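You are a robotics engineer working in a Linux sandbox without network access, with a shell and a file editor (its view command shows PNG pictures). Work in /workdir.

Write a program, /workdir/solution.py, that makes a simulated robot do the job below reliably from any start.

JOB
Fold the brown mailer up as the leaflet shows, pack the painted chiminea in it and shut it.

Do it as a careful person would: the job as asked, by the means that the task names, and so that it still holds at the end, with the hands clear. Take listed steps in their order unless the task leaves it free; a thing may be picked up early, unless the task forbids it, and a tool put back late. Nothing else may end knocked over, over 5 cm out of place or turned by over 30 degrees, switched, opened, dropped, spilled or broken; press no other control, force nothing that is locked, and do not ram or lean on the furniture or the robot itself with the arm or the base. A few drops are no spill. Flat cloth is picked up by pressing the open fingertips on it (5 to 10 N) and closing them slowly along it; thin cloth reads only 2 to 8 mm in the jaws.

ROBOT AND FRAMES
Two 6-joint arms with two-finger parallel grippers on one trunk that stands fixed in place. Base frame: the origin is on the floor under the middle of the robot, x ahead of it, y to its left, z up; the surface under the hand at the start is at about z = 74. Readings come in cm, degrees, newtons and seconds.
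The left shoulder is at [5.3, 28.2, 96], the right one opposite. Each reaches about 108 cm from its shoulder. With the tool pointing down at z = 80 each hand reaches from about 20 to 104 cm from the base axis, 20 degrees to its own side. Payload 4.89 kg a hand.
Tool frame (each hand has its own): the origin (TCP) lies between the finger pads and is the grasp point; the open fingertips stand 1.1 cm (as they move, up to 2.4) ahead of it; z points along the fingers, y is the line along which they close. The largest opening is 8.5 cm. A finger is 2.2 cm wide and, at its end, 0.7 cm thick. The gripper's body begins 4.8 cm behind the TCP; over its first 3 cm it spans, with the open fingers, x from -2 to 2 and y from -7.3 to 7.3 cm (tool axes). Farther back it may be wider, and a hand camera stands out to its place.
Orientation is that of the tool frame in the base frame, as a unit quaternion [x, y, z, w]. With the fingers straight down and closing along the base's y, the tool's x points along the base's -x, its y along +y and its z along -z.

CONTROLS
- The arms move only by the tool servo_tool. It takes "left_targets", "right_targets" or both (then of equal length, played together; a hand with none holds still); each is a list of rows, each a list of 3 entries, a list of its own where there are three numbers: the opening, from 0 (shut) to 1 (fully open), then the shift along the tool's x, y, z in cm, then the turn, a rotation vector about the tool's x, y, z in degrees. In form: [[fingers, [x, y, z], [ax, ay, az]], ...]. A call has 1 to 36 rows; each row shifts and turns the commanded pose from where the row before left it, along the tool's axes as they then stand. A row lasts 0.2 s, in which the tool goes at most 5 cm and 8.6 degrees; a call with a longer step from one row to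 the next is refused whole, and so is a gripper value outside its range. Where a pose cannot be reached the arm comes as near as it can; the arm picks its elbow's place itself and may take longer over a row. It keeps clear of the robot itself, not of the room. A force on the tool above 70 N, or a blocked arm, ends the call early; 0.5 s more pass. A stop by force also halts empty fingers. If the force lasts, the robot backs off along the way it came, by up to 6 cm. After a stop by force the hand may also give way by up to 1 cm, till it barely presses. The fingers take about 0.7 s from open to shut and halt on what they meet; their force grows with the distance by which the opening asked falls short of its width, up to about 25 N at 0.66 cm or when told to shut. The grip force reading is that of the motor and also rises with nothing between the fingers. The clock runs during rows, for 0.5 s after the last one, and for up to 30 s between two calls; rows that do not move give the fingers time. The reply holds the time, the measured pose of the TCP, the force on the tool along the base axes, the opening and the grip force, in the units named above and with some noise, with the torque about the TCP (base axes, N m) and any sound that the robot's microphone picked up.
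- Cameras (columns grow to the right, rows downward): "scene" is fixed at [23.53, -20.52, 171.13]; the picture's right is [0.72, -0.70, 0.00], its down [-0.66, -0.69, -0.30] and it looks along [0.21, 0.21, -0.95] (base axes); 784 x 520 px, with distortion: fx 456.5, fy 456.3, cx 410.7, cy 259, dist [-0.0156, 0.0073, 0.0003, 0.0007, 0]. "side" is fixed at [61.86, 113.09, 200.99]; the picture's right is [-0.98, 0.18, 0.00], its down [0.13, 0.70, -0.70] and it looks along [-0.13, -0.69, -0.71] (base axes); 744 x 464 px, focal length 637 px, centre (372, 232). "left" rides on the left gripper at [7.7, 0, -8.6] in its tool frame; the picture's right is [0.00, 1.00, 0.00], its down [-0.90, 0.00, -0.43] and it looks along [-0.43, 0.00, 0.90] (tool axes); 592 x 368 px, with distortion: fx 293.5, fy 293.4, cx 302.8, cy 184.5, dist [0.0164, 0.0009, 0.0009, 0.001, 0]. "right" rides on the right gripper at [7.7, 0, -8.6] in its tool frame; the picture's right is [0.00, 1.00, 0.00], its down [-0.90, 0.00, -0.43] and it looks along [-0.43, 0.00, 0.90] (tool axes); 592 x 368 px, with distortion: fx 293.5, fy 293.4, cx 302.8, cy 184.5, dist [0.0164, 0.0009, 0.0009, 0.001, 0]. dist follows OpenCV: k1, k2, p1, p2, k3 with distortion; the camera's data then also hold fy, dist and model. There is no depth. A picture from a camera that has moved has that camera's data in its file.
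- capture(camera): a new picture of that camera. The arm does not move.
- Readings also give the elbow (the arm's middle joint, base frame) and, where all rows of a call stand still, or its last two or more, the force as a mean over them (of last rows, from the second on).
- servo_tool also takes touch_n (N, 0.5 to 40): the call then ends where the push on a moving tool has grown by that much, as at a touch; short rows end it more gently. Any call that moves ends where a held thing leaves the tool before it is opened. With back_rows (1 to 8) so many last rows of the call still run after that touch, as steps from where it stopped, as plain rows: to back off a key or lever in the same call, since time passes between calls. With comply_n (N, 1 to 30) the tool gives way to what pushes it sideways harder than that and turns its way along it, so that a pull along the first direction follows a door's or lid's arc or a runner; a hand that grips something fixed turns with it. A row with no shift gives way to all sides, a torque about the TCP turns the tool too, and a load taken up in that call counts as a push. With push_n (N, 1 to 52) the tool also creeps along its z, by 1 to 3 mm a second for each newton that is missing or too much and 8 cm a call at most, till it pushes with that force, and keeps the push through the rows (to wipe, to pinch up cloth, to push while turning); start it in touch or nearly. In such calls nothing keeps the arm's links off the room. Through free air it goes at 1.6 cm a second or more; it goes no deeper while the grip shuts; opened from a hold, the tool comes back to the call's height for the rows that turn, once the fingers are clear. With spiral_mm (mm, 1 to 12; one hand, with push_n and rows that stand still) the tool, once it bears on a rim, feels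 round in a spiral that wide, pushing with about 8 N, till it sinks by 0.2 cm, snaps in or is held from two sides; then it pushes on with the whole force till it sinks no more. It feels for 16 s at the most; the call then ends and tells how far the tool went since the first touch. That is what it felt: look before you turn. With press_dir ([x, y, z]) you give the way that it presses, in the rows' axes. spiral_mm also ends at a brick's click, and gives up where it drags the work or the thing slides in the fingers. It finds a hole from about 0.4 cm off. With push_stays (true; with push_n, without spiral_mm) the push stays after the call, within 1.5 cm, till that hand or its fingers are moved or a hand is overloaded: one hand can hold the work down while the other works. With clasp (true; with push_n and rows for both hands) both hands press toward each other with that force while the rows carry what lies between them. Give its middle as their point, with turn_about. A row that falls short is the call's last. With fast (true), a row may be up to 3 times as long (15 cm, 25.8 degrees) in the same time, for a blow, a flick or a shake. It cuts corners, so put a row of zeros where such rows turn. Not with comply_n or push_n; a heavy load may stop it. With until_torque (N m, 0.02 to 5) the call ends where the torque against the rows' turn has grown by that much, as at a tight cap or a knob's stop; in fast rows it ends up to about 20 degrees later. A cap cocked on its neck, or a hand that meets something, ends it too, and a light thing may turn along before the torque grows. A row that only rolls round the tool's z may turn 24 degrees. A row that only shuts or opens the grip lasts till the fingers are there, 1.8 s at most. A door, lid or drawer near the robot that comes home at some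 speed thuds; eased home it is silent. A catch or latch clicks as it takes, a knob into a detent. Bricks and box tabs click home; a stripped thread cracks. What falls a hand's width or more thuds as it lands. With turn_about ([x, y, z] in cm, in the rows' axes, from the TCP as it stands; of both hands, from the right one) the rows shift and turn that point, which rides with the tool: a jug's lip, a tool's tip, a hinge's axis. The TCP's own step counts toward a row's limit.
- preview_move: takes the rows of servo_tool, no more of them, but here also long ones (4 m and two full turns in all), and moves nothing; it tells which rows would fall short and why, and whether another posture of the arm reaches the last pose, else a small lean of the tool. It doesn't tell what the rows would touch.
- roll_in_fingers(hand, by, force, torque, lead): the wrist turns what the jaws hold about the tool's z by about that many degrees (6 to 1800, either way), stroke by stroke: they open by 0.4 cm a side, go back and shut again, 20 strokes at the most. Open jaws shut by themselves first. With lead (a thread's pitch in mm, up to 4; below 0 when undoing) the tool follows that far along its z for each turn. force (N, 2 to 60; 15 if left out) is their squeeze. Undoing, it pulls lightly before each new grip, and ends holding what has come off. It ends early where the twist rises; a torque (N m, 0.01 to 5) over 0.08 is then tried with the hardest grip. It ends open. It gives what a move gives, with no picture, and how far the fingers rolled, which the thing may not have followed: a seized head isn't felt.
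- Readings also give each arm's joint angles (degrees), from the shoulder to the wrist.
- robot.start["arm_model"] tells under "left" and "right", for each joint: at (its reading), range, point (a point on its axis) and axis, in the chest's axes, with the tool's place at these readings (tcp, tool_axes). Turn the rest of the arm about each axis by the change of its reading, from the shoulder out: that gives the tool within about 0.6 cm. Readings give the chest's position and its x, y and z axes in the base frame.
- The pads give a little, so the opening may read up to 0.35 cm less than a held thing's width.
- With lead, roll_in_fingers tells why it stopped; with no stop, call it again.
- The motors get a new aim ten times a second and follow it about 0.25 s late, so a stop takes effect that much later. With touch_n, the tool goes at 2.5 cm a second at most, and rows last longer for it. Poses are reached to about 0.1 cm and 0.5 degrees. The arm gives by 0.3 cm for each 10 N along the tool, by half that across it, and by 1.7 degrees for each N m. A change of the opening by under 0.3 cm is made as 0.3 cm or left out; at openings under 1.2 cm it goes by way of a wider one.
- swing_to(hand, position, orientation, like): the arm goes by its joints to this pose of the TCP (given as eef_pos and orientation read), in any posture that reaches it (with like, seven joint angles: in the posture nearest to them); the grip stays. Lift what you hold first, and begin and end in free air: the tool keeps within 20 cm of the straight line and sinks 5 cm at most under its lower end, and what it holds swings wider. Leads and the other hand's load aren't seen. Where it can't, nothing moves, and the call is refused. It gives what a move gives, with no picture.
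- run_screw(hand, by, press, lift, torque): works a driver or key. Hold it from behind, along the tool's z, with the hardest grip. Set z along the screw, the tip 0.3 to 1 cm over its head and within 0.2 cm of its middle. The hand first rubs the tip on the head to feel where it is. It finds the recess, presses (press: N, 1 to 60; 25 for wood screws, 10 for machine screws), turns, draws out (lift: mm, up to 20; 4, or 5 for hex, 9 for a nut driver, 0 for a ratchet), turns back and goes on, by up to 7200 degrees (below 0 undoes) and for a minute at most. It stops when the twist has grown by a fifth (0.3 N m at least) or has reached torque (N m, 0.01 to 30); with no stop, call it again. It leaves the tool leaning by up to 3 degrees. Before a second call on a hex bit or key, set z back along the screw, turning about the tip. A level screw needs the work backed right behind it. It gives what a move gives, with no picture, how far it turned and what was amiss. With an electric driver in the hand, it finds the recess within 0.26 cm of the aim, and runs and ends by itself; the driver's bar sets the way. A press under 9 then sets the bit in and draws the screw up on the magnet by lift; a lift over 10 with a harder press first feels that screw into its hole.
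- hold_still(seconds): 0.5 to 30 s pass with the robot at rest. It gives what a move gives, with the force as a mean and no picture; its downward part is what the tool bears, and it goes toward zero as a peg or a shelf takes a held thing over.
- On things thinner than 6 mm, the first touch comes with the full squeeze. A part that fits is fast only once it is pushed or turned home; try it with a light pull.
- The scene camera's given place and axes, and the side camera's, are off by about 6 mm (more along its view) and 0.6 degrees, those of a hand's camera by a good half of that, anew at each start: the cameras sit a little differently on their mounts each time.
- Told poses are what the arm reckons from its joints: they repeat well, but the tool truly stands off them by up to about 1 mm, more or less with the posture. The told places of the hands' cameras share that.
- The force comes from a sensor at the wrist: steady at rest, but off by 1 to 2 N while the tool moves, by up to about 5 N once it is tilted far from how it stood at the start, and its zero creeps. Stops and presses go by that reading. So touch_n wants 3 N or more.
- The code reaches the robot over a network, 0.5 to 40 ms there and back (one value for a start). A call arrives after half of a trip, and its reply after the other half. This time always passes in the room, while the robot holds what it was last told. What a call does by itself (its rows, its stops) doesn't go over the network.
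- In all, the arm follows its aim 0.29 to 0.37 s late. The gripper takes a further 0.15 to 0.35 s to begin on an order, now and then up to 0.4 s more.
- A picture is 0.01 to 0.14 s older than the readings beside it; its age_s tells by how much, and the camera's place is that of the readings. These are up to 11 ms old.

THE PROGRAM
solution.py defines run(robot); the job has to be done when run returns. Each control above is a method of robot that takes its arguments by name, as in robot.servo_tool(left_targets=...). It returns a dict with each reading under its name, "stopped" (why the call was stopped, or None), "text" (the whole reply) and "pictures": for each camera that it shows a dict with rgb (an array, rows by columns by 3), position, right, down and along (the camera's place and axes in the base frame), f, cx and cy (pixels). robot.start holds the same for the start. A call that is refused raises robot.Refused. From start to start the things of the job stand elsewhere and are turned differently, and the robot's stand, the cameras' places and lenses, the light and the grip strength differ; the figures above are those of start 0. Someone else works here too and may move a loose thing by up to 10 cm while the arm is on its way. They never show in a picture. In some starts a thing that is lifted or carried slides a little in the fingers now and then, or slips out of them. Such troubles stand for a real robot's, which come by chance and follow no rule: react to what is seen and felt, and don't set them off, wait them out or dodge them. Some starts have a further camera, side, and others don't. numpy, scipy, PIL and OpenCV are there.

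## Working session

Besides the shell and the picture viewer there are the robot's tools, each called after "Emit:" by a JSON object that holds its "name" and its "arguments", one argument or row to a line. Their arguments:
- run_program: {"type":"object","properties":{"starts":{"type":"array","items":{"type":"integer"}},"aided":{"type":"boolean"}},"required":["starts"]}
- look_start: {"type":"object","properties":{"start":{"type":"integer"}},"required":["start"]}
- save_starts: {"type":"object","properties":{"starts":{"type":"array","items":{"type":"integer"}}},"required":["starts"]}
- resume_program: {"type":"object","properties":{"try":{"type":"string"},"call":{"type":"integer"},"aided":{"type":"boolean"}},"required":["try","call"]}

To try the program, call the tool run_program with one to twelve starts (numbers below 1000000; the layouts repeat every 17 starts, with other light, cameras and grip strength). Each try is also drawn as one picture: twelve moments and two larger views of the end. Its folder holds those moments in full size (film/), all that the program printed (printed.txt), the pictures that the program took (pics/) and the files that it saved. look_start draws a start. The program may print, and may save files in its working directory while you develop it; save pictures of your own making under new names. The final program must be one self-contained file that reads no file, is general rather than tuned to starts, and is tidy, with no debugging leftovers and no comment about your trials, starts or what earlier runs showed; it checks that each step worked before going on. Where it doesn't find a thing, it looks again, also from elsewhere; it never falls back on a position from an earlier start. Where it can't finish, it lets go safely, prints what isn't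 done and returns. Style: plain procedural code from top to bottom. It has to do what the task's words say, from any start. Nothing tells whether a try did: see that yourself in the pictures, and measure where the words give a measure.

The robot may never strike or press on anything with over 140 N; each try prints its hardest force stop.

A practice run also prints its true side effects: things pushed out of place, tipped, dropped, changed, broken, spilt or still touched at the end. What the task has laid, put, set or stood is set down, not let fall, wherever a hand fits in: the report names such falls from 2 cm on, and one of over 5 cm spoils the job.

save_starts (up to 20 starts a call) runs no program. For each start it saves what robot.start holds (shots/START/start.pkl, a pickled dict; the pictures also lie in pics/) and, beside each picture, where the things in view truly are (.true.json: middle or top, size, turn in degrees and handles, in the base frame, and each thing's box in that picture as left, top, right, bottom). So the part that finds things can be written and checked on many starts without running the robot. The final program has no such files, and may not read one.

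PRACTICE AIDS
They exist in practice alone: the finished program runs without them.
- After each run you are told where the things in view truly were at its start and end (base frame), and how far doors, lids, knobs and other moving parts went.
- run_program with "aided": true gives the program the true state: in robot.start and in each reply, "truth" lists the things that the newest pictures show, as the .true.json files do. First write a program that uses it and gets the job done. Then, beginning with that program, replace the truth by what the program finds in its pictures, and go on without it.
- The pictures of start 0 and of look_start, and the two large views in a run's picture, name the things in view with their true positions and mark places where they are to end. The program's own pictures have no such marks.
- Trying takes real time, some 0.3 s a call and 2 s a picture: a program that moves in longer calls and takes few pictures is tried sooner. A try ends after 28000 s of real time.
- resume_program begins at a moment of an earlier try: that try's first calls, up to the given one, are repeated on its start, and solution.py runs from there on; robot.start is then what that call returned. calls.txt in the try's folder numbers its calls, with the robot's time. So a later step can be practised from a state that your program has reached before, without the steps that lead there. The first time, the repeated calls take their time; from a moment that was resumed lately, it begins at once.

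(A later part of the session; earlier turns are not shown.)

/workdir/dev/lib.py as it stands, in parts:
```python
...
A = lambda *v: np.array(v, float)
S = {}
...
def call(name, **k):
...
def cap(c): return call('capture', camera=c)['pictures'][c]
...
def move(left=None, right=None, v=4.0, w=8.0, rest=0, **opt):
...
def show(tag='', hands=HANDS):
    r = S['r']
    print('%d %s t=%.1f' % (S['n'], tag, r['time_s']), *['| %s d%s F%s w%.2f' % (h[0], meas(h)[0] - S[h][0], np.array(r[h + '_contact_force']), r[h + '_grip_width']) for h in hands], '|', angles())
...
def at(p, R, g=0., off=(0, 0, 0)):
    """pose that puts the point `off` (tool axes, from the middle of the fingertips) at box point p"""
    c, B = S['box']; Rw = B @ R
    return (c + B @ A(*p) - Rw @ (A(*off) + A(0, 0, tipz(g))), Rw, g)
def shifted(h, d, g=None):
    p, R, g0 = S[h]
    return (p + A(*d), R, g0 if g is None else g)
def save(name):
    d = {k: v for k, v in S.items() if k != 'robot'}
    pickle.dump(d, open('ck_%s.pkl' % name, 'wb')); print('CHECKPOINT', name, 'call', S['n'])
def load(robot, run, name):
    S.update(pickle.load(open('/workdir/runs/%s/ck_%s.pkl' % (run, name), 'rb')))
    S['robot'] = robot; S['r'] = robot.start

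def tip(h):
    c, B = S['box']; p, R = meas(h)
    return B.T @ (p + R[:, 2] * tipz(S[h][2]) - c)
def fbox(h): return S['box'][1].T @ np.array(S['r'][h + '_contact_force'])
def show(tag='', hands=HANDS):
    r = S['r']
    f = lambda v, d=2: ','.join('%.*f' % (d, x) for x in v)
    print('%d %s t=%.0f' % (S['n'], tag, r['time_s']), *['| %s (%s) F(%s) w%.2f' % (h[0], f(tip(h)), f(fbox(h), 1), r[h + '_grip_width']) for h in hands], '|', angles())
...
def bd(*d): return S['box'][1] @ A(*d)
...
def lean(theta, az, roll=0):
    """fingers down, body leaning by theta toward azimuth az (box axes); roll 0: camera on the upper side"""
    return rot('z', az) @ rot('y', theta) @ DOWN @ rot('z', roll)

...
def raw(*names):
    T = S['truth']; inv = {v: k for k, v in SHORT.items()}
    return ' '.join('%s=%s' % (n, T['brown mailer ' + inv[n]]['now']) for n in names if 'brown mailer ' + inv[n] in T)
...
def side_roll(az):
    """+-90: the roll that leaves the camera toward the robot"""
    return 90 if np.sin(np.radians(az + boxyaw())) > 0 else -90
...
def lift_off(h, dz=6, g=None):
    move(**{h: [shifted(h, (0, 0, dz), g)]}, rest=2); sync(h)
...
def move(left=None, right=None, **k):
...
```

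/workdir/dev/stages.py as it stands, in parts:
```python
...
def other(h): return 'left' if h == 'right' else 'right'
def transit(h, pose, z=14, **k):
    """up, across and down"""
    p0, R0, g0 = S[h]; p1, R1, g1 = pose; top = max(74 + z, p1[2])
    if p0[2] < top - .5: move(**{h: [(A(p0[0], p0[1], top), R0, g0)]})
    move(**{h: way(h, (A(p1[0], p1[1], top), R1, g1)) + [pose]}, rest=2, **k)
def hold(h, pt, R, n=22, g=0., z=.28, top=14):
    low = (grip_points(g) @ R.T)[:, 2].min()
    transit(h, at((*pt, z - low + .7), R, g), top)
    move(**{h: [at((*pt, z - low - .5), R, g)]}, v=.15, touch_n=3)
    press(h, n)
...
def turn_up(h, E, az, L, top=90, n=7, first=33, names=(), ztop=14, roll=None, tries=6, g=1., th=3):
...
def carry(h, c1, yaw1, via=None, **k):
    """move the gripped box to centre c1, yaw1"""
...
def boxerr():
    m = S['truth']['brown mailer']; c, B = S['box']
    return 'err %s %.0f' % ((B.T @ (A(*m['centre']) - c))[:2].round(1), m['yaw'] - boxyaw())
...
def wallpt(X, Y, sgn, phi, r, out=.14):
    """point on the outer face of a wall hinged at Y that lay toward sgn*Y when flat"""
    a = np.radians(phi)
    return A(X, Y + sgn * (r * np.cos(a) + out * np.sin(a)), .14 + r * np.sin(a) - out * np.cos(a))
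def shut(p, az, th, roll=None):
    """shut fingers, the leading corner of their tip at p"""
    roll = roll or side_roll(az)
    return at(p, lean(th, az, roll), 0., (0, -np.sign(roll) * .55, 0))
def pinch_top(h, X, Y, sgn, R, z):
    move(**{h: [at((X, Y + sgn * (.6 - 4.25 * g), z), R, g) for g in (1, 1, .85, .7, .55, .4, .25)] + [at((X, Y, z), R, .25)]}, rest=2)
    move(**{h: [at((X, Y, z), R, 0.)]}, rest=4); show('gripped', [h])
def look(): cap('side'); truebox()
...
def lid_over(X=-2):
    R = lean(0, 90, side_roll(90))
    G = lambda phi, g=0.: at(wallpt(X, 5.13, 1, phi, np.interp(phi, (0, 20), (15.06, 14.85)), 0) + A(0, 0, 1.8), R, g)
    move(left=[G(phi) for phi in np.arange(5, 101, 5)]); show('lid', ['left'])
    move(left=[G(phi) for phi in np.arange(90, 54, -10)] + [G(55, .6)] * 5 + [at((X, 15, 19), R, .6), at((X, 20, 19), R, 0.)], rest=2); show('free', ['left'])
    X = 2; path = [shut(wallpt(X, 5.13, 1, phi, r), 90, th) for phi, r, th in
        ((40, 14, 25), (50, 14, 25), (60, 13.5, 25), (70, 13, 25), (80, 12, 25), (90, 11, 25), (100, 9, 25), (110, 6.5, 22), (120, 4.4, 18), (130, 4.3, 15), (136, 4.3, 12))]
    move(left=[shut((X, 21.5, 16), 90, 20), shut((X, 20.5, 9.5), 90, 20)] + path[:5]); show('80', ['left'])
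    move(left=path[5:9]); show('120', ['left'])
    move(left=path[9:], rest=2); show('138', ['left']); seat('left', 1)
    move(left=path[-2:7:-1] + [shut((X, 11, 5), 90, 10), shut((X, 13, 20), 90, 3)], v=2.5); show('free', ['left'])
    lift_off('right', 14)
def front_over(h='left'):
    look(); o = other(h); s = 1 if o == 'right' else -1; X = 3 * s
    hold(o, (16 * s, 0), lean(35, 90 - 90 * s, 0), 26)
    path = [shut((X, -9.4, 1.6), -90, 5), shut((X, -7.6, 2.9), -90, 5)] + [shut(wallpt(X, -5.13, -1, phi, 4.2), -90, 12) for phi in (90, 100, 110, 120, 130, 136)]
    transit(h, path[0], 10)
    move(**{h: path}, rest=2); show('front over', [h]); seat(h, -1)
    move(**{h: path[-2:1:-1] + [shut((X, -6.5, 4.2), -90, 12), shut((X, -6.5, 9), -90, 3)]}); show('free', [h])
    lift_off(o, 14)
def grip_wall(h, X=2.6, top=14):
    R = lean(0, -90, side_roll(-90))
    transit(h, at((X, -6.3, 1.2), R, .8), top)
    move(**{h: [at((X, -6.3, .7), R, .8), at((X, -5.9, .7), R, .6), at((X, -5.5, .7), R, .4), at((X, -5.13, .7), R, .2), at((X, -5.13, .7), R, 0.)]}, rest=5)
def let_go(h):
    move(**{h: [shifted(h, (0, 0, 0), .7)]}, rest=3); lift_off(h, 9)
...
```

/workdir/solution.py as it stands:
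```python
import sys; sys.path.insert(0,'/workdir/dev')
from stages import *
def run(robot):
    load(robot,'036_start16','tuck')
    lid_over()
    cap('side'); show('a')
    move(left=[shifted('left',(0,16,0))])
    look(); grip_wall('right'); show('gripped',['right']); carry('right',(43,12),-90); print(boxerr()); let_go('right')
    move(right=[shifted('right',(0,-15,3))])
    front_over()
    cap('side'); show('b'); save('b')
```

Emit:
{"name": "resume_program", "arguments": {
  "try": "036_start16",
  "call": 83,
  "aided": true
}}

```text
start 16: the program ran to its end; ended at 221 s after 27 calls; force stops 0; side effects: none; picture: runs/040_start16/film.png
truly, at the start (base frame, cm): brown mailer middle [30.9, 16.0, 74.1], turned -79.0 degrees; painted chiminea middle [38.6, -10.2, 75.3], turned -70.0 degrees; brown mailer inside top [31.3, 16.1, 74.3], turned -79.0 degrees; mailer leaflet middle [70.3, 26.6, 87.3], turned -94.0 degrees; brown mailer right lid wing middle [47.6, 10.0, 74.1], turned to 0.0 degrees (shut 90.0, open 0.0); brown mailer right back ear middle [40.2, 7.4, 74.1], turned to 0.0 degrees (shut 90.0, open 0.0); brown mailer right inner wall middle [33.9, -0.3, 74.1], turned to 0.0 degrees (shut 90.0, open 0.0); brown mailer right wall top middle [33.4, 2.5, 74.1], turned to -0.0 degrees (shut 90.0, open 0.0); brown mailer left lid wing middle [44.3, 27.7, 74.1], turned to 0.0 degrees (shut 90.0, open 0.0); brown mailer right outer wall middle [32.9, 5.3, 74.1], turned to -0.0 degrees (shut 90.0, open 0.0); brown mailer tuck flap middle [52.9, 20.2, 74.1], turned to -0.0 degrees (shut 90.0, open 0.0); brown mailer lid middle [45.9, 18.8, 74.1], turned to -0.0 degrees (shut 90.0, open 0.0); brown mailer left back ear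 middle [36.4, 27.5, 74.1], turned to 0.0 degrees (shut 90.0, open 0.0); brown mailer back wall middle [38.5, 17.5, 74.1], turned to -0.0 degrees (shut 90.0, open 0.0); brown mailer right front ear middle [25.3, 4.6, 74.1], turned to -0.0 degrees (shut 90.0, open 0.0); brown mailer left inner wall middle [27.8, 32.3, 74.1], turned to -0.0 degrees (shut 90.0, open 0.0)
truly, at the end (base frame, cm): brown mailer middle [45.9, 12.1, 74.2], turned -94.0 degrees; painted chiminea middle [50.0, -23.2, 75.3], turned 0.0 degrees; brown mailer inside top [46.3, 12.1, 74.3], turned -94.0 degrees; brown mailer front wall middle [40.2, 12.5, 76.6], turned to 78.1 degrees (shut 90.0, open 0.0); brown mailer right front ear middle [39.5, 2.3, 76.5], turned to -0.5 degrees (shut 90.0, open 0.0); brown mailer right lid wing middle [52.1, 2.6, 84.1], turned to 0.6 degrees (shut 90.0, open 0.0); brown mailer right outer wall middle [45.1, 1.2, 74.2], turned to 0.1 degrees (shut 90.0, open 0.0); brown mailer lid middle [52.7, 11.6, 84.1], turned to 11.1 degrees (shut 90.0, open 0.0); brown mailer right inner wall middle [44.8, -4.5, 74.1], turned to 0.5 degrees (shut 90.0, open 0.0); brown mailer right wall top middle [45.0, -1.7, 74.2], turned to -0.5 degrees (shut 90.0, open 0.0); brown mailer right back ear middle [51.1, 1.5, 76.4], turned to -3.8 degrees (shut 90.0, open 0.0); brown mailer left front ear middle [40.9, 22.7, 76.5], turned to -0.5 degrees (shut 90.0, open 0.0); brown mailer tuck flap middle [52.6, 11.7, 91.2], turned to 16.2 degrees (shut 90.0, open 0.0); brown mailer back wall middle [51.7, 11.7, 76.6], turned to 74.7 degrees (shut 90.0, open 0.0); brown mailer left lid wing middle [53.3, 20.7, 84.1], turned to 0.2 degrees (shut 90.0, open 0.0); brown mailer left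 outer wall middle [46.6, 23.0, 74.2], turned to 0.0 degrees (shut 90.0, open 0.0)
truly, parts that move: brown mailer right lid wing turns from 90 (shut) to 0 (open) degrees: 0 at the start, 0 to 0.7 on the way, 0.6 at the end; brown mailer right back ear turns from 90 (shut) to 0 (open) degrees: 0 at the start, -17.2 to 0.7 on the way, -3.8 at the end; brown mailer right inner wall turns from 90 (shut) to 0 (open) degrees: 0 at the start, 0 to 0.6 on the way, 0.5 at the end; brown mailer right wall top turns from 90 (shut) to 0 (open) degrees: -0 at the start, -0.6 to -0 on the way, -0.5 at the end; brown mailer left lid wing turns from 90 (shut) to 0 (open) degrees: 0 at the start, 0 to 0.2 on the way, 0.2 at the end; brown mailer right outer wall turns from 90 (shut) to 0 (open) degrees: -0 at the start, -0 to 0.2 on the way, 0.1 at the end; brown mailer tuck flap turns from 90 (shut) to 0 (open) degrees: -0 at the start, -11.6 to 89.5 on the way, 16.2 at the end; brown mailer lid turns from 90 (shut) to 0 (open) degrees: -0 at the start, -0 to 17.7 on the way, 11.1 at the end
84 lid t=160 | l (-2.01,2.65,16.88) F(1.1,2.0,2.8) w0.33 | F=51 B=93 lid=9 tuck=-12 box [33.0, 12.3, 74.1] -90.0 t0
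85 free t=163 | l (-2.13,20.07,19.21) F(-0.3,0.0,0.5) w0.00 | F=51 B=41 tuck=17 box [33.0, 12.3, 74.1] -90.0 t0
86 80 t=166 | l (1.99,7.92,11.88) F(1.1,0.7,0.0) w0.00 | F=51 B=69 lid=18 tuck=17 box [32.7, 12.2, 74.2] -88.0 t0
87 120 t=168 | l (2.00,3.59,4.20) F(0.7,1.6,4.0) w0.00 | F=51 B=113 lid=12 tuck=16 box [32.7, 12.2, 74.1] -88.0 t0
88 138 t=169 | l (1.97,2.75,3.44) F(-0.8,2.4,1.1) w0.00 | F=51 B=127 lid=12 tuck=16 box [32.7, 12.2, 74.1] -88.0 t0
89 seat t=174 | l (2.05,2.31,2.26) F(0.2,5.1,4.2) w0.00 | F=51 B=143 lid=12 tuck=16 LBe=-17 RBe=-17 box [32.6, 12.2, 74.1] -88.0 t0
90 free t=177 | l (2.02,13.49,19.83) F(0.0,0.1,-0.4) w0.00 | F=51 B=79 lid=12 tuck=16 LBe=-4 RBe=-4 box [32.6, 12.2, 74.1] -88.0 t0
92 a t=179 | l (2.03,13.52,19.80) F(0.3,0.2,0.1) w0.00 | r (15.88,0.12,14.05) F(0.2,0.9,-0.8) w0.00 | F=51 B=79 lid=12 tuck=16 LBe=-4 RBe=-4 box [32.6, 12.2, 74.2] -88.0 t0
96 gripped t=191 | r (2.72,-4.99,0.71) F(-0.4,-0.5,3.9) w0.26 | F=89 B=77 lid=11 tuck=16 LBe=-4? RBe=-4 box [32.7, 12.3, 74.1] -88.0 t0
err [-0.1  0.1] -0
106 front over t=213 | l (2.86,-2.85,2.93) F(-1.0,-2.6,1.8) w0.00 | F=123 B=75 lid=11 tuck=16 LBe=-4 RBe=-4 box [45.8, 12.1, 74.1] -93.0 t0
107 seat t=217 | l (2.99,-2.08,1.96) F(-0.5,-4.6,3.6) w0.00 | F=142 B=75 lid=11 tuck=16 LFe=-13 RFe=-13 LBe=-4 RBe=-4 box [45.9, 12.1, 74.1] -94.0 t0
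108 free t=220 | l (2.98,-7.07,8.75) F(-0.2,-0.4,-0.8) w0.00 | F=78 B=75 lid=11 tuck=16 LBe=-4? RBe=-4 box [45.9, 12.1, 74.2] -94.0 t0
110 b t=221 | l (3.02,-7.02,8.75) F(-0.5,0.4,-0.3) w0.00 | r (15.85,0.08,13.92) F(0.8,0.8,0.0) w0.00 | F=78 B=75 lid=11 tuck=16 LBe=-4? RBe=-4 box [45.9, 12.1, 74.2] -94.0 t0
CHECKPOINT b call 110
```

```bash
cd /workdir; grep -A22 '^#89 ' runs/040_start16/log.txt | cut -c1-250 | grep -v truth
```

```text
#89 servo_tool {'touch_n': 30}
time_s: 173.5
left_eef_pos: [35.91, 9.97, 78.59]
left_orientation: [0.702, 0.704, -0.077, -0.072]
left_contact_force: [5.1, -0.2, 4.2]
left_ft_torque: [0.03, 0.02, -0.03]
left_grip_width: 0.0
left_grasp_force: 29.8
left_joint angles: [25.8, 18.2, 0.0, 127.2, 134.7, 84.4, -64.5]
left_elbow: [17.69, 35.6, 136.41]
right_eef_pos: [33.16, -5.43, 76.82]
right_orientation: [0.672, 0.676, 0.217, -0.212]
right_contact_force: [-3.2, -1.7, 24.9]
right_still pressing with: 26
right_ft_torque: [0.11, 0.22, 0.15]
right_grip_width: 0.0
right_grasp_force: 28.2
right_joint angles: [17.5, 28.0, 0.0, 147.8, 188.0, 56.6, 110.8]
right_elbow: [24.79, -35.3, 133.5]
left joints allow a turn about the tool's z of: [110.0, -240.0]
chest position: [-0.03, 0.02, 96.0]
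chest axes: [[1.0, 0.0, 0.0003], [0.0, 1.0, 0.0], [-0.0003, 0.0, 1.0]]
stopped in row 19 (left hand): the force on the tool changed by as much as was asked; the commanded pose now lies on the row's line, as far along as the tool got
```

```bash
cd /workdir; cat >> dev/stages.py <<'E'
def seat(h, sgn, n=35):
    p, R, g = S[h]
    move(**{h: [S[h]]}, rest=12, push_n=n, press_dir=list(R.T @ bd(0, -.35 * sgn, -.94))); show('seat', [h])
E
sed -i 's/(120, 4.4, 18), (130, 4.3, 15), (136, 4.3, 12)/(120, 4.6, 18), (130, 4.6, 15), (142, 4.6, 12)/; s/shut(wallpt(X, -5.13, -1, phi, 4.2), -90, 12) for phi in (90, 100, 110, 120, 130, 136)/shut(wallpt(X, -5.13, -1, phi, 4.5), -90, 12) for phi in (90, 100, 110, 120, 130, 142)/' dev/stages.py
```

```text
(no output)
```

Emit:
{"name": "resume_program", "arguments": {
  "try": "036_start16",
  "call": 83,
  "aided": true
}}

```text
start 16: the program ran to its end; ended at 219 s after 27 calls; force stops 0; side effects: none; picture: runs/041_start16/film.png
truly, at the start (base frame, cm): brown mailer middle [30.9, 16.0, 74.1], turned -79.0 degrees; painted chiminea middle [38.6, -10.2, 75.3], turned -70.0 degrees; brown mailer inside top [31.3, 16.1, 74.3], turned -79.0 degrees; mailer leaflet middle [70.3, 26.6, 87.3], turned -94.0 degrees; brown mailer right lid wing middle [47.6, 10.0, 74.1], turned to 0.0 degrees (shut 90.0, open 0.0); brown mailer right back ear middle [40.2, 7.4, 74.1], turned to 0.0 degrees (shut 90.0, open 0.0); brown mailer right inner wall middle [33.9, -0.3, 74.1], turned to 0.0 degrees (shut 90.0, open 0.0); brown mailer right wall top middle [33.4, 2.5, 74.1], turned to -0.0 degrees (shut 90.0, open 0.0); brown mailer left lid wing middle [44.3, 27.7, 74.1], turned to 0.0 degrees (shut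 90.0, open 0.0); brown mailer right outer wall middle [32.9, 5.3, 74.1], turned to -0.0 degrees (shut 90.0, open 0.0); brown mailer tuck flap middle [52.9, 20.2, 74.1], turned to -0.0 degrees (shut 90.0, open 0.0); brown mailer lid middle [45.9, 18.8, 74.1], turned to -0.0 degrees (shut 90.0, open 0.0); brown mailer left back ear middle [36.4, 27.5, 74.1], turned to 0.0 degrees (shut 90.0, open 0.0); brown mailer back wall middle [38.5, 17.5, 74.1], turned to -0.0 degrees (shut 90.0, open 0.0); brown mailer right front ear middle [25.3, 4.6, 74.1], turned to -0.0 degrees (shut 90.0, open 0.0); brown mailer left inner wall middle [27.8, 32.3, 74.1], turned to -0.0 degrees (shut 90.0, open 0.0)
truly, at the end (base frame, cm): brown mailer middle [46.1, 12.0, 74.1], turned -95.0 degrees; painted chiminea middle [50.0, -23.2, 75.3], turned 0.0 degrees; brown mailer inside top [46.5, 12.0, 74.3], turned -95.0 degrees; brown mailer front wall middle [40.5, 12.5, 76.6], turned to 79.2 degrees (shut 90.0, open 0.0); brown mailer right front ear middle [39.4, 2.3, 76.5], turned to -6.0 degrees (shut 90.0, open 0.0); brown mailer right lid wing middle [51.8, 2.4, 84.2], turned to 0.6 degrees (shut 90.0, open 0.0); brown mailer right outer wall middle [45.2, 1.1, 74.2], turned to 0.0 degrees (shut 90.0, open 0.0); brown mailer lid middle [52.6, 11.4, 84.1], turned to 11.6 degrees (shut 90.0, open 0.0); brown mailer right inner wall middle [44.7, -4.5, 74.2], turned to 0.2 degrees (shut 90.0, open 0.0); brown mailer right wall top middle [44.9, -1.7, 74.2], turned to -0.2 degrees (shut 90.0, open 0.0); brown mailer left front ear middle [41.2, 22.7, 76.5], turned to -6.0 degrees (shut 90.0, open 0.0); brown mailer right back ear middle [51.3, 1.3, 76.4], turned to -9.7 degrees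 (shut 90.0, open 0.0); brown mailer back wall middle [51.9, 11.5, 76.6], turned to 76.6 degrees (shut 90.0, open 0.0); brown mailer tuck flap middle [52.2, 11.5, 91.2], turned to 16.0 degrees (shut 90.0, open 0.0); brown mailer left outer wall middle [47.1, 22.9, 74.2], turned to 0.0 degrees (shut 90.0, open 0.0); brown mailer left lid wing middle [53.4, 20.4, 84.2], turned to 0.2 degrees (shut 90.0, open 0.0)
truly, parts that move: brown mailer right lid wing turns from 90 (shut) to 0 (open) degrees: 0 at the start, 0 to 0.6 on the way, 0.6 at the end; brown mailer right back ear turns from 90 (shut) to 0 (open) degrees: 0 at the start, -26.8 to 0.7 on the way, -9.7 at the end; brown mailer right inner wall turns from 90 (shut) to 0 (open) degrees: 0 at the start, 0 to 0.5 on the way, 0.2 at the end; brown mailer right wall top turns from 90 (shut) to 0 (open) degrees: -0 at the start, -0.5 to -0 on the way, -0.2 at the end; brown mailer left lid wing turns from 90 (shut) to 0 (open) degrees: 0 at the start, 0 to 0.2 on the way, 0.2 at the end; brown mailer right outer wall turns from 90 (shut) to 0 (open) degrees: -0 at the start, -0 to 0.2 on the way, 0 at the end; brown mailer tuck flap turns from 90 (shut) to 0 (open) degrees: -0 at the start, -11.8 to 89.4 on the way, 16 at the end; brown mailer lid turns from 90 (shut) to 0 (open) degrees: -0 at the start, -0 to 18.3 on the way, 11.6 at the end
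84 lid t=160 | l (-2.01,2.59,16.88) F(1.2,1.9,2.3) w0.33 | F=51 B=94 lid=9 tuck=-12 box [33.0, 12.3, 74.2] -90.0 t0
85 free t=163 | l (-2.14,20.06,19.18) F(0.2,-0.3,0.2) w0.00 | F=51 B=41 tuck=17 box [33.0, 12.3, 74.2] -90.0 t0
86 80 t=166 | l (1.96,7.90,11.88) F(0.9,0.3,0.2) w0.00 | F=51 B=69 lid=18 tuck=17 box [32.7, 12.2, 74.2] -89.0 t0
87 120 t=168 | l (2.01,3.47,4.40) F(0.8,1.7,3.0) w0.00 | F=51 B=113 lid=13 tuck=16 box [32.7, 12.2, 74.1] -89.0 t0
88 138 t=169 | l (1.98,2.20,3.29) F(0.6,3.1,2.3) w0.00 | F=51 B=134 lid=13 tuck=16 box [32.7, 12.2, 74.1] -89.0 t0
89 seat t=172 | l (2.05,1.71,2.15) F(-3.1,3.5,33.3) w0.00 | F=51 B=149 lid=13 tuck=16 LBe=-27 RBe=-27 box [32.7, 12.2, 74.1] -88.0 t0
90 free t=176 | l (1.97,13.20,18.83) F(0.4,-0.5,-1.0) w0.00 | F=51 B=81 lid=12 tuck=16 LBe=-10 RBe=-10 box [32.7, 12.2, 74.1] -88.0 t0
92 a t=178 | l (2.01,13.27,18.77) F(0.5,0.8,-0.3) w0.00 | r (15.96,0.16,14.01) F(0.6,1.0,0.1) w0.00 | F=51 B=81 lid=12 tuck=16 LBe=-10 RBe=-10 box [32.7, 12.2, 74.2] -88.0 t0
96 gripped t=190 | r (2.48,-5.15,0.90) F(-0.6,0.2,3.0) w0.26 | F=90 B=78 lid=12 tuck=16 LBe=-10? RBe=-10 box [32.7, 12.3, 74.1] -88.0 t0
err [-0.1  0. ] -0
106 front over t=212 | l (2.94,-2.66,2.00) F(-0.9,-3.0,5.3) w0.00 | F=128 B=77 lid=12 tuck=16 LBe=-10 RBe=-10 box [46.1, 12.1, 74.1] -95.0 t0
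107 seat t=215 | l (3.00,-2.10,1.30) F(-5.9,-9.7,31.7) w0.00 | F=147 B=77 lid=12 tuck=16 LFe=-21 RFe=-21 LBe=-10 RBe=-10 box [46.1, 12.0, 74.1] -95.0 t0
108 free t=217 | l (2.99,-6.88,7.72) F(-0.3,0.3,-0.5) w0.00 | F=79 B=77 lid=12 tuck=16 LFe=-6 RFe=-6 LBe=-10? RBe=-10 box [46.1, 12.0, 74.2] -95.0 t0
110 b t=219 | l (3.01,-6.84,7.70) F(0.1,0.2,-0.3) w0.00 | r (15.86,0.01,13.92) F(0.5,1.1,0.1) w0.00 | F=79 B=77 lid=12 tuck=16 LFe=-6 RFe=-6 LBe=-10? RBe=-10 box [46.1, 12.0, 74.1] -95.0 t0
CHECKPOINT b call 110
```

```bash
cd /workdir; cut -c1-200 runs/017*/printed.txt | tail -30; tail -25 runs/017*/solution.py
```

```text
98 at 140 t=181 | r (3.93,-2.66,3.22) F(0.5,-5.2,1.7) w0.00 | F=136 LFe=-2 RFe=-2 box [43.9, 12.1, 74.1] -79.0 t0
99 back t=184 | r (3.97,-9.45,2.13) F(-0.4,-0.2,0.0) w0.00 | F=71 LFe=-1 RFe=-1 box [43.9, 12.1, 74.1] -79.0 t0
100 at 150 t=187 | r (3.87,-2.07,2.93) F(-0.9,-5.2,7.2) w0.00 | F=141 LFe=-13 RFe=-13 LBe=1 box [44.3, 12.1, 74.1] -77.0 t0
101 back t=190 | r (3.98,-9.43,2.18) F(-0.9,-0.4,0.1) w0.00 | F=76 LFe=-1 LBe=1 box [44.3, 12.1, 74.1] -77.0 t0
102 at 160 t=194 | r (3.88,-1.80,2.55) F(-0.6,-10.6,12.3) w0.00 | F=147 LFe=-28 RFe=-28 LBe=1 box [44.6, 12.1, 74.1] -75.0 t0
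103 back t=197 | r (3.91,-9.43,2.21) F(-0.9,-0.8,0.0) w0.00 | F=81 LFe=-11 RFe=-11 LBe=1 box [44.6, 12.1, 74.1] -75.0 t0
104 at 170 t=201 | r (3.85,-1.47,1.93) F(-0.7,-7.0,12.9) w0.00 | F=159 LFe=-68 RFe=-68 LBe=1 box [44.9, 12.0, 74.1] -74.0 t0
105 back t=205 | r (3.93,-9.45,2.21) F(-0.7,-0.4,0.2) w0.00 | F=87 LFe=-34 RFe=-34 LBe=1 box [44.8, 12.0, 74.1] -74.0 t0
106 at 176 t=208 | r (3.90,-1.57,1.79) F(0.8,-15.1,20.2) w0.00 | F=161 LFe=-79 RFe=-79 LBe=1 box [44.9, 12.0, 74.1] -73.0 t0
107 back t=212 | r (3.91,-9.08,2.62) F(-0.5,-0.2,0.0) w0.00 | F=91 LFe=-39 RFe=-39 LBe=1 box [44.9, 12.0, 74.1] -73.0 t0
108 wait t=242 | r (3.91,-9.08,2.63) F(-0.8,-0.4,-0.3) w0.00 | F=91 LFe=-39 RFe=-39 LBe=1 box [44.9, 12.0, 74.1] -73.0 t0
CHECKPOINT b call 110
import sys; sys.path.insert(0,'/workdir/dev')
from lib import *
def run(robot):
    load(robot,'014_start3','b'); S['arm']=pickle.load(open('/workdir/shots/3/start.pkl','rb'))['arm_model']; sync('right'); truebox()
    move(left=[shifted('left',(0,0,2))]); RL=lean(35,170,90)
    move(left=[at((-4,2.5,3),RL)]);move(left=[at((-4,2.5,1),RL)]); press('left',20)
    def F(phi):
        az=np.interp(phi,(90,150),(-40,-10))
        RR=lean(np.interp(phi,(90,150),(25,20)),az,az+10)
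        return push_pose((0,-5.13,.14),(0,-1,0),(0,0,1),phi,5.11,4,1.2,RR)
    move(right=[shifted('right',(0,0,8))]); go(right=at((4,-11,8),lean(25,-40,-30))); move(right=[at((4,-11,3),lean(25,-40,-30)),F(50)])
    for top in (140,150,160,170,176):
        truebox()
        if move(right=[F(a) for a in np.r_[np.arange(50,top,10),top]],rest=2)['bad']: return
        show('at %d'%top,['right'])
        move(right=[F(a) for a in np.arange(top,49,-10)],rest=2); show('back',['right'])
    call('hold_still',seconds=30); show('wait',['right'])
    cap('scene'); cap('side'); save('b')
```

```bash
cd /workdir; cat > solution.py <<'E'
import sys; sys.path.insert(0,'/workdir/dev')
from stages import *
def run(robot):
    load(robot,'041_start16','b')
    look(); h='right'; X=2.3
    move(left=[shifted('left',(0,12,8))])
    hold('left',(-2.5,2),lean(45,180,0),26)
    path = [shut((X, -8.4, 1.6), -90, 5), shut((X, -7.0, 2.9), -90, 5)] + [shut(wallpt(X, -5.13, -1, phi, 4.5), -90, 12) for phi in (90, 100, 110, 120, 130, 138)]
    transit(h, path[0], 10)
    move(right=path,rest=2); show('138',[h])
    for phi in range(146,200,4):
        r=move(right=[shut(wallpt(X, -5.13, -1, phi, 4.6), -90, 12)],rest=2); print(phi,tip(h),fbox(h),raw('F','RFe','LFe'),boxerr())
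        if r['stopped'] or np.linalg.norm(fbox(h))>48: break
    cap('right'); cap('side')
    move(right=path[:0:-1],rest=2); print('free',raw('F','RFe','LFe'))
    call('hold_still',seconds=30); print('   30s',raw('F','RFe','LFe'))
E
```

```text
(no output)
```

Emit:
{"name": "resume_program", "arguments": {
  "try": "041_start16",
  "call": 110,
  "aided": true
}}

```text
start 16: the program ran to its end; ended at 288 s after 23 calls; force stops 0; side effects: order box is still touched; order box front is still touched; picture: runs/042_start16/film.png
truly, at the start (base frame, cm): brown mailer middle [30.9, 16.0, 74.1], turned -79.0 degrees; painted chiminea middle [38.6, -10.2, 75.3], turned -70.0 degrees; brown mailer inside top [31.3, 16.1, 74.3], turned -79.0 degrees; mailer leaflet middle [70.3, 26.6, 87.3], turned -94.0 degrees; brown mailer right lid wing middle [47.6, 10.0, 74.1], turned to 0.0 degrees (shut 90.0, open 0.0); brown mailer right back ear middle [40.2, 7.4, 74.1], turned to 0.0 degrees (shut 90.0, open 0.0); brown mailer right inner wall middle [33.9, -0.3, 74.1], turned to 0.0 degrees (shut 90.0, open 0.0); brown mailer right wall top middle [33.4, 2.5, 74.1], turned to -0.0 degrees (shut 90.0, open 0.0); brown mailer left lid wing middle [44.3, 27.7, 74.1], turned to 0.0 degrees (shut 90.0, open 0.0); brown mailer right outer wall middle [32.9, 5.3, 74.1], turned to -0.0 degrees (shut 90.0, open 0.0); brown mailer tuck flap middle [52.9, 20.2, 74.1], turned to -0.0 degrees (shut 90.0, open 0.0); brown mailer lid middle [45.9, 18.8, 74.1], turned to -0.0 degrees (shut 90.0, open 0.0); brown mailer left back ear middle [36.4, 27.5, 74.1], turned to 0.0 degrees (shut 90.0, open 0.0); brown mailer back wall middle [38.5, 17.5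, 74.1], turned to -0.0 degrees (shut 90.0, open 0.0); brown mailer right front ear middle [25.3, 4.6, 74.1], turned to -0.0 degrees (shut 90.0, open 0.0); brown mailer left inner wall middle [27.8, 32.3, 74.1], turned to -0.0 degrees (shut 90.0, open 0.0)
truly, at the end (base frame, cm): brown mailer middle [46.6, 12.2, 74.1], turned -97.0 degrees; brown mailer inside top [47.0, 12.2, 74.3], turned -97.0 degrees; brown mailer back wall middle [52.8, 11.5, 76.5], turned to 63.8 degrees (shut 90.0, open 0.0); brown mailer front wall middle [43.4, 12.6, 75.7], turned to 142.0 degrees (shut 90.0, open 0.0); brown mailer left outer wall middle [47.9, 23.1, 74.2], turned to 0.2 degrees (shut 90.0, open 0.0); brown mailer left back ear middle [54.3, 21.5, 76.1], turned to -9.6 degrees (shut 90.0, open 0.0); brown mailer right front ear middle [41.2, 3.3, 76.9], turned to -44.3 degrees (shut 90.0, open 0.0); brown mailer left front ear middle [43.6, 22.3, 76.9], turned to -44.3 degrees (shut 90.0, open 0.0); brown mailer left wall top middle [48.3, 25.9, 74.2], turned to -0.0 degrees (shut 90.0, open 0.0); brown mailer lid middle [55.3, 11.2, 83.5], turned to 10.5 degrees (shut 90.0, open 0.0); brown mailer left lid wing middle [56.5, 20.1, 83.6], turned to -1.3 degrees (shut 90.0, open 0.0); brown mailer right outer wall middle [45.2, 1.4, 74.2], turned to 0.3 degrees (shut 90.0, open 0.0); brown mailer left inner wall middle [48.6, 28.7, 74.2], turned to -0.0 degrees (shut 90.0, open 0.0); brown mailer right back ear middle [51.8, 1.3, 76.1], turned to -9.6 degrees (shut 90.0, open 0.0); brown mailer right lid wing middle [54.1, 2.2, 83.6], turned to 0.6 degrees (shut 90.0, open 0.0); brown mailer tuck flap middle [56.6, 11.0, 90.5], turned to 15.9 degrees (shut 90.0, open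 0.0)
truly, parts that move: brown mailer right lid wing turns from 90 (shut) to 0 (open) degrees: 0 at the start, 0 to 0.6 on the way, 0.6 at the end; brown mailer right back ear turns from 90 (shut) to 0 (open) degrees: 0 at the start, -26.8 to 0.7 on the way, -9.6 at the end; brown mailer right inner wall turns from 90 (shut) to 0 (open) degrees: 0 at the start, 0 to 0.5 on the way, 0.2 at the end; brown mailer right wall top turns from 90 (shut) to 0 (open) degrees: -0 at the start, -0.5 to -0 on the way, -0.2 at the end; brown mailer left lid wing turns from 90 (shut) to 0 (open) degrees: 0 at the start, -1.4 to 0.2 on the way, -1.3 at the end; brown mailer right outer wall turns from 90 (shut) to 0 (open) degrees: -0 at the start, -0 to 0.3 on the way, 0.3 at the end; brown mailer tuck flap turns from 90 (shut) to 0 (open) degrees: -0 at the start, -11.8 to 89.4 on the way, 15.9 at the end; brown mailer lid turns from 90 (shut) to 0 (open) degrees: -0 at the start, -0 to 18.3 on the way, 10.5 at the end
117 138 t=240 | r (2.37,-2.65,3.59) F(3.8,-10.4,10.9) w0.00 | F=126 B=64 lid=11 tuck=16? LFe=-6 RFe=-6 LBe=-10 RBe=-10 Lw=-1 box [46.6, 12.2, 74.1] -97.0 t0
146 [ 2.38 -2.04  2.97] [ 1.9  -4.55  6.1 ] F=138.0 RFe=-8.7 LFe=-8.7 err [-0.2  0.5] -2
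150 [ 2.38 -1.85  2.72] [ 2.54 -3.79  7.  ] F=142.5 RFe=-17.5 LFe=-17.5 err [-0.2  0.5] -2
154 [ 2.39 -1.67  2.53] [ 3.33 -4.83  9.2 ] F=145.6 RFe=-25.1 LFe=-25.1 err [-0.2  0.5] -2
158 [ 2.37 -1.57  2.34] [ 3.94 -4.88 11.6 ] F=148.6 RFe=-33.9 LFe=-33.9 err [-0.2  0.5] -2
162 [ 2.42 -1.36  1.99] [ 3.92 -2.37 10.  ] F=154.0 RFe=-54.5 LFe=-54.5 err [-0.2  0.5] -2
166 [ 2.38 -1.23  1.73] [ 2.9  -1.05 10.2 ] F=158.3 RFe=-69.5 LFe=-69.5 err [-0.2  0.5] -2
170 [ 2.39 -1.17  1.61] [ 3.7  -3.29 15.2 ] F=160.3 RFe=-75.7 LFe=-75.7 err [-0.2  0.5] -2
174 [ 2.37 -1.14  1.56] [ 5.5  -5.44 20.6 ] F=161.1 RFe=-78.5 LFe=-78.5 err [-0.2  0.5] -2
178 [ 2.37 -1.12  1.52] [ 7.   -6.61 26.8 ] F=161.6 RFe=-78.9 LFe=-78.9 err [-0.2  0.5] -2
182 [ 2.36 -1.09  1.47] [ 10.15 -10.46  37.8 ] F=162.0 RFe=-78.9 LFe=-78.9 err [-0.2  0.5] -2
186 [ 2.35 -1.08  1.45] [ 9.   -6.44 35.7 ] F=162.1 RFe=-78.8 LFe=-78.8 err [-0.3  0.5] -2
190 [ 2.33 -1.08  1.44] [13.81 -9.83 50.  ] F=162.3 RFe=-78.9 LFe=-78.9 err [-0.3  0.5] -2
free F=142.2 RFe=-44.3 LFe=-44.3
   30s F=142.0 RFe=-44.3 LFe=-44.3
```

```bash
cd /workdir; cat > solution.py <<'E'
import sys; sys.path.insert(0,'/workdir/dev')
from stages import *
def run(robot):
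    load(robot,'036_start16','b')
    look(); h='right'; X=2.0
    move(left=[shifted('left',(0,12,8))])
    hold('left',(-2.0,2.2),lean(30,180,-90),26)
    path = [shut((X, -9.4, 1.6), -90, 5), shut((X, -7.6, 2.9), -90, 5)] + [shut(wallpt(X, -5.13, -1, phi, 4.5), -90, 12) for phi in (90, 100, 110, 120, 130, 138)]
    transit(h, path[0], 10)
    move(right=path,rest=2); show('138',[h])
    for phi in range(146,200,4):
        r=move(right=[shut(wallpt(X, -5.13, -1, phi, 4.6), -90, 12)],rest=2); print(phi,tip(h),fbox(h),raw('F','RFe','LFe'),boxerr())
        if r['stopped'] or np.linalg.norm(fbox(h))>48 or (tip(h)[2]<1.65 and np.linalg.norm(fbox(h))>18): break
    cap('right'); call('hold_still',seconds=15)
    move(right=path[:0:-1],rest=2); print('free',raw('F','RFe','LFe'))
    call('hold_still',seconds=30); print('   30s',raw('F','RFe','LFe'))
E
```

```text
(no output)
```

Emit:
{"name": "resume_program", "arguments": {
  "try": "036_start16",
  "call": 109,
  "aided": true
}}

```text
start 16: the program ran to its end; ended at 301 s after 20 calls; force stops 0; side effects: order box is still touched; order box left dust is still touched; picture: runs/043_start16/film.png
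truly, at the start (base frame, cm): brown mailer middle [30.9, 16.0, 74.1], turned -79.0 degrees; painted chiminea middle [38.6, -10.2, 75.3], turned -70.0 degrees; brown mailer inside top [31.3, 16.1, 74.3], turned -79.0 degrees; mailer leaflet middle [70.3, 26.6, 87.3], turned -94.0 degrees; brown mailer right lid wing middle [47.6, 10.0, 74.1], turned to 0.0 degrees (shut 90.0, open 0.0); brown mailer right back ear middle [40.2, 7.4, 74.1], turned to 0.0 degrees (shut 90.0, open 0.0); brown mailer right inner wall middle [33.9, -0.3, 74.1], turned to 0.0 degrees (shut 90.0, open 0.0); brown mailer right wall top middle [33.4, 2.5, 74.1], turned to -0.0 degrees (shut 90.0, open 0.0); brown mailer left lid wing middle [44.3, 27.7, 74.1], turned to 0.0 degrees (shut 90.0, open 0.0); brown mailer right outer wall middle [32.9, 5.3, 74.1], turned to -0.0 degrees (shut 90.0, open 0.0); brown mailer tuck flap middle [52.9, 20.2, 74.1], turned to -0.0 degrees (shut 90.0, open 0.0); brown mailer lid middle [45.9, 18.8, 74.1], turned to -0.0 degrees (shut 90.0, open 0.0); brown mailer left back ear middle [36.4, 27.5, 74.1], turned to 0.0 degrees (shut 90.0, open 0.0); brown mailer back wall middle [38.5, 17.5, 74.1], turned to -0.0 degrees (shut 90.0, open 0.0); brown mailer right front ear middle [25.3, 4.6, 74.1], turned to -0.0 degrees (shut 90.0, open 0.0); brown mailer left inner wall middle [27.8, 32.3, 74.1], turned to -0.0 degrees (shut 90.0, open 0.0)
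truly, at the end (base frame, cm): brown mailer middle [46.0, 12.0, 74.1], turned -94.0 degrees; brown mailer inside top [46.4, 12.0, 74.3], turned -94.0 degrees; brown mailer front wall middle [41.2, 12.3, 76.7], turned to 96.7 degrees (shut 90.0, open 0.0); brown mailer back wall middle [53.3, 11.5, 75.6], turned to 34.4 degrees (shut 90.0, open 0.0); brown mailer left outer wall middle [46.8, 22.9, 74.2], turned to 0.7 degrees (shut 90.0, open 0.0); brown mailer right front ear middle [38.9, 2.9, 76.7], turned to -45.3 degrees (shut 90.0, open 0.0); brown mailer left back ear middle [53.9, 21.7, 75.5], turned to -0.9 degrees (shut 90.0, open 0.0); brown mailer lid middle [54.8, 11.4, 82.0], turned to 62.2 degrees (shut 90.0, open 0.0); brown mailer left lid wing middle [55.3, 20.4, 82.1], turned to 5.2 degrees (shut 90.0, open 0.0); brown mailer left front ear middle [40.3, 22.0, 76.7], turned to -45.3 degrees (shut 90.0, open 0.0); brown mailer left wall top middle [47.0, 25.8, 74.2], turned to -0.0 degrees (shut 90.0, open 0.0); brown mailer right outer wall middle [45.3, 1.1, 74.2], turned to 0.1 degrees (shut 90.0, open 0.0); brown mailer left inner wall middle [47.2, 28.5, 74.2], turned to -0.0 degrees (shut 90.0, open 0.0); brown mailer tuck flap middle [53.4, 11.5, 89.0], turned to 16.0 degrees (shut 90.0, open 0.0); brown mailer right back ear middle [52.5, 1.3, 75.5], turned to -0.9 degrees (shut 90.0, open 0.0); brown mailer right lid wing middle [54.1, 2.4, 82.1], turned to 0.6 degrees (shut 90.0, open 0.0)
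truly, parts that move: brown mailer right lid wing turns from 90 (shut) to 0 (open) degrees: 0 at the start, 0 to 0.6 on the way, 0.6 at the end; brown mailer right back ear turns from 90 (shut) to 0 (open) degrees: 0 at the start, -1 to 0 on the way, -0.9 at the end; brown mailer right inner wall turns from 90 (shut) to 0 (open) degrees: 0 at the start, 0 to 0.3 on the way, 0.3 at the end; brown mailer right wall top turns from 90 (shut) to 0 (open) degrees: -0 at the start, -0.3 to -0 on the way, -0.3 at the end; brown mailer left lid wing turns from 90 (shut) to 0 (open) degrees: 0 at the start, 0 to 5.7 on the way, 5.2 at the end; brown mailer right outer wall turns from 90 (shut) to 0 (open) degrees: -0 at the start, -0 to 0.1 on the way, 0.1 at the end; brown mailer tuck flap turns from 90 (shut) to 0 (open) degrees: -0 at the start, -0 to 16 on the way, 16 at the end; brown mailer lid turns from 90 (shut) to 0 (open) degrees: -0 at the start, -0 to 62.2 on the way, 62.2 at the end
117 138 t=242 | r (2.04,-2.48,3.29) F(-1.1,-1.4,4.1) w0.00 | F=136 B=34 lid=62 tuck=16? LFe=-2 RFe=-2 LBe=-1 RBe=-1 Lw=6 box [46.0, 12.0, 74.1] -94.0 t0
146 [ 2.03 -2.1   2.91] [ 0.35 -6.39  5.2 ] F=141.5 RFe=-14.0 LFe=-14.0 err [0. 0.] 0
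150 [ 2.04 -1.97  2.75] [ 0.4  -7.09  6.6 ] F=144.0 RFe=-20.7 LFe=-20.7 err [0. 0.] 0
154 [ 2.02 -1.84  2.55] [ 0.92 -7.35  9.1 ] F=147.1 RFe=-28.2 LFe=-28.2 err [0. 0.] 0
158 [ 2.07 -1.65  2.26] [ 1.96 -6.48  9.6 ] F=151.3 RFe=-44.2 LFe=-44.2 err [0. 0.] 0
162 [ 2.02 -1.44  1.89] [ 0.84 -4.85  6.5 ] F=157.1 RFe=-65.4 LFe=-65.4 err [0. 0.] 0
166 [ 2.03 -1.37  1.74] [ 1.   -5.64 10.4 ] F=159.4 RFe=-73.0 LFe=-73.0 err [0. 0.] 0
170 [ 2.   -1.33  1.64] [ 2.33 -7.56 15.4 ] F=160.7 RFe=-77.1 LFe=-77.1 err [0. 0.] 0
174 [ 2.04 -1.29  1.58] [ 4.26 -9.33 22.5 ] F=161.4 RFe=-78.9 LFe=-78.9 err [0. 0.] 0
free F=96.7 RFe=-45.3 LFe=-45.3
   30s F=96.7 RFe=-45.3 LFe=-45.3
```

```bash
cd /workdir; cat >> dev/stages.py <<'E'
def flatten(h, X, sgn, secs=12, r=4.5):
    az = 90 * sgn; out = ''; n = 'B' if sgn > 0 else 'F'
    for phi in range(146, 200, 5):
        q = move(**{h: [shut(wallpt(X, 5.13 * sgn, sgn, phi, r), az, 12)]}, rest=2); f = np.linalg.norm(fbox(h))
        out += ' z%.2f %.0fN %s' % (tip(h)[2], f, raw(n))
        if q['stopped'] or f > 42 or (tip(h)[2] < 1.75 and f > 15): break
    print(S['n'], out, boxerr()); call('hold_still', seconds=secs)
def lid_up():
    look(); X = -2
    hold('right', (2.5, 12.3), lean(50, -90, side_roll(-90)), 26)
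    turn_up('left', (X, 24.6), 90, 4.41, names=['B', 'lid', 'tuck'])
    R = lean(0, 90, side_roll(90))
    pinch_top('left', X, 20.19, 1, R, 1.9)
    lift_off('right', 8); hold('right', (16, 0), lean(35, 0, 0), 26); show('flap', ['right'])
    save('tuck')
def lid_over(X=-2):
    R = lean(0, 90, side_roll(90))
    G = lambda phi, g=0.: at(wallpt(X, 5.13, 1, phi, np.interp(phi, (0, 20), (15.06, 14.85)), 0) + A(0, 0, 1.8), R, g)
    move(left=[G(phi) for phi in np.arange(5, 101, 5)])
    move(left=[G(phi) for phi in np.arange(90, 54, -10)] + [G(55, .6)] * 5 + [at((X, 15, 19), R, .6), at((X, 20, 19), R, 0.)], rest=2)
    X = 5; path = [shut(wallpt(X, 5.13, 1, phi, r), 90, th) for phi, r, th in
        ((40, 14, 25), (50, 14, 25), (60, 13.5, 25), (70, 13, 25), (80, 12, 25), (90, 11, 25), (100, 9, 25), (110, 6.5, 22), (120, 4.6, 18), (130, 4.5, 15), (138, 4.5, 12))]
    move(left=[shut((X, 21.5, 16), 90, 20), shut((X, 20.5, 9.5), 90, 20)] + path); show('138', ['left'])
    flatten('left', X, 1); show('flat', ['left'])
    move(left=path[-1:7:-1] + [shut((X, 8, 4.5), 90, 15), shut((X, 11, 5), 90, 10), shut((X, 13, 20), 90, 3)], v=2.5); show('free', ['left'])
    lift_off('right', 14)
def front_over(h='right'):
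    look(); o = other(h); s = 1 if o == 'right' else -1; X = 3 * s
    hold(o, (10.5 * s, 2), lean(45, 90 - 90 * s, 0), 26)
    path = [shut((X, -10.4, 1.2), -90, 5), shut((X, -9.4, 1.6), -90, 5), shut((X, -7.6, 2.9), -90, 5)] + [shut(wallpt(X, -5.13, -1, phi, 4.5), -90, 12) for phi in (90, 100, 110, 120, 130, 138)]
    transit(h, path[0], 10)
    move(**{h: path}, rest=2); show('front over', [h]); flatten(h, X, -1)
    move(**{h: path[:2:-1] + [shut((X, -6.5, 4.2), -90, 12), shut((X, -6.5, 9), -90, 3)]}); show('free', [h])
    lift_off(o, 14)
E
cat > solution.py <<'E'
import sys; sys.path.insert(0,'/workdir/dev')
from stages import *
def run(robot):
    load(robot,'036_start16','tuck')
    lid_over()
    cap('side'); show('a',[]); save('a')
    move(left=[shifted('left',(0,16,0))])
    look(); grip_wall('right'); show('gripped',['right']); carry('right',(43,12),-90); print(boxerr()); let_go('right')
    front_over()
    cap('side'); show('b',[]); save('b')
E
```

```text
(no output)
```

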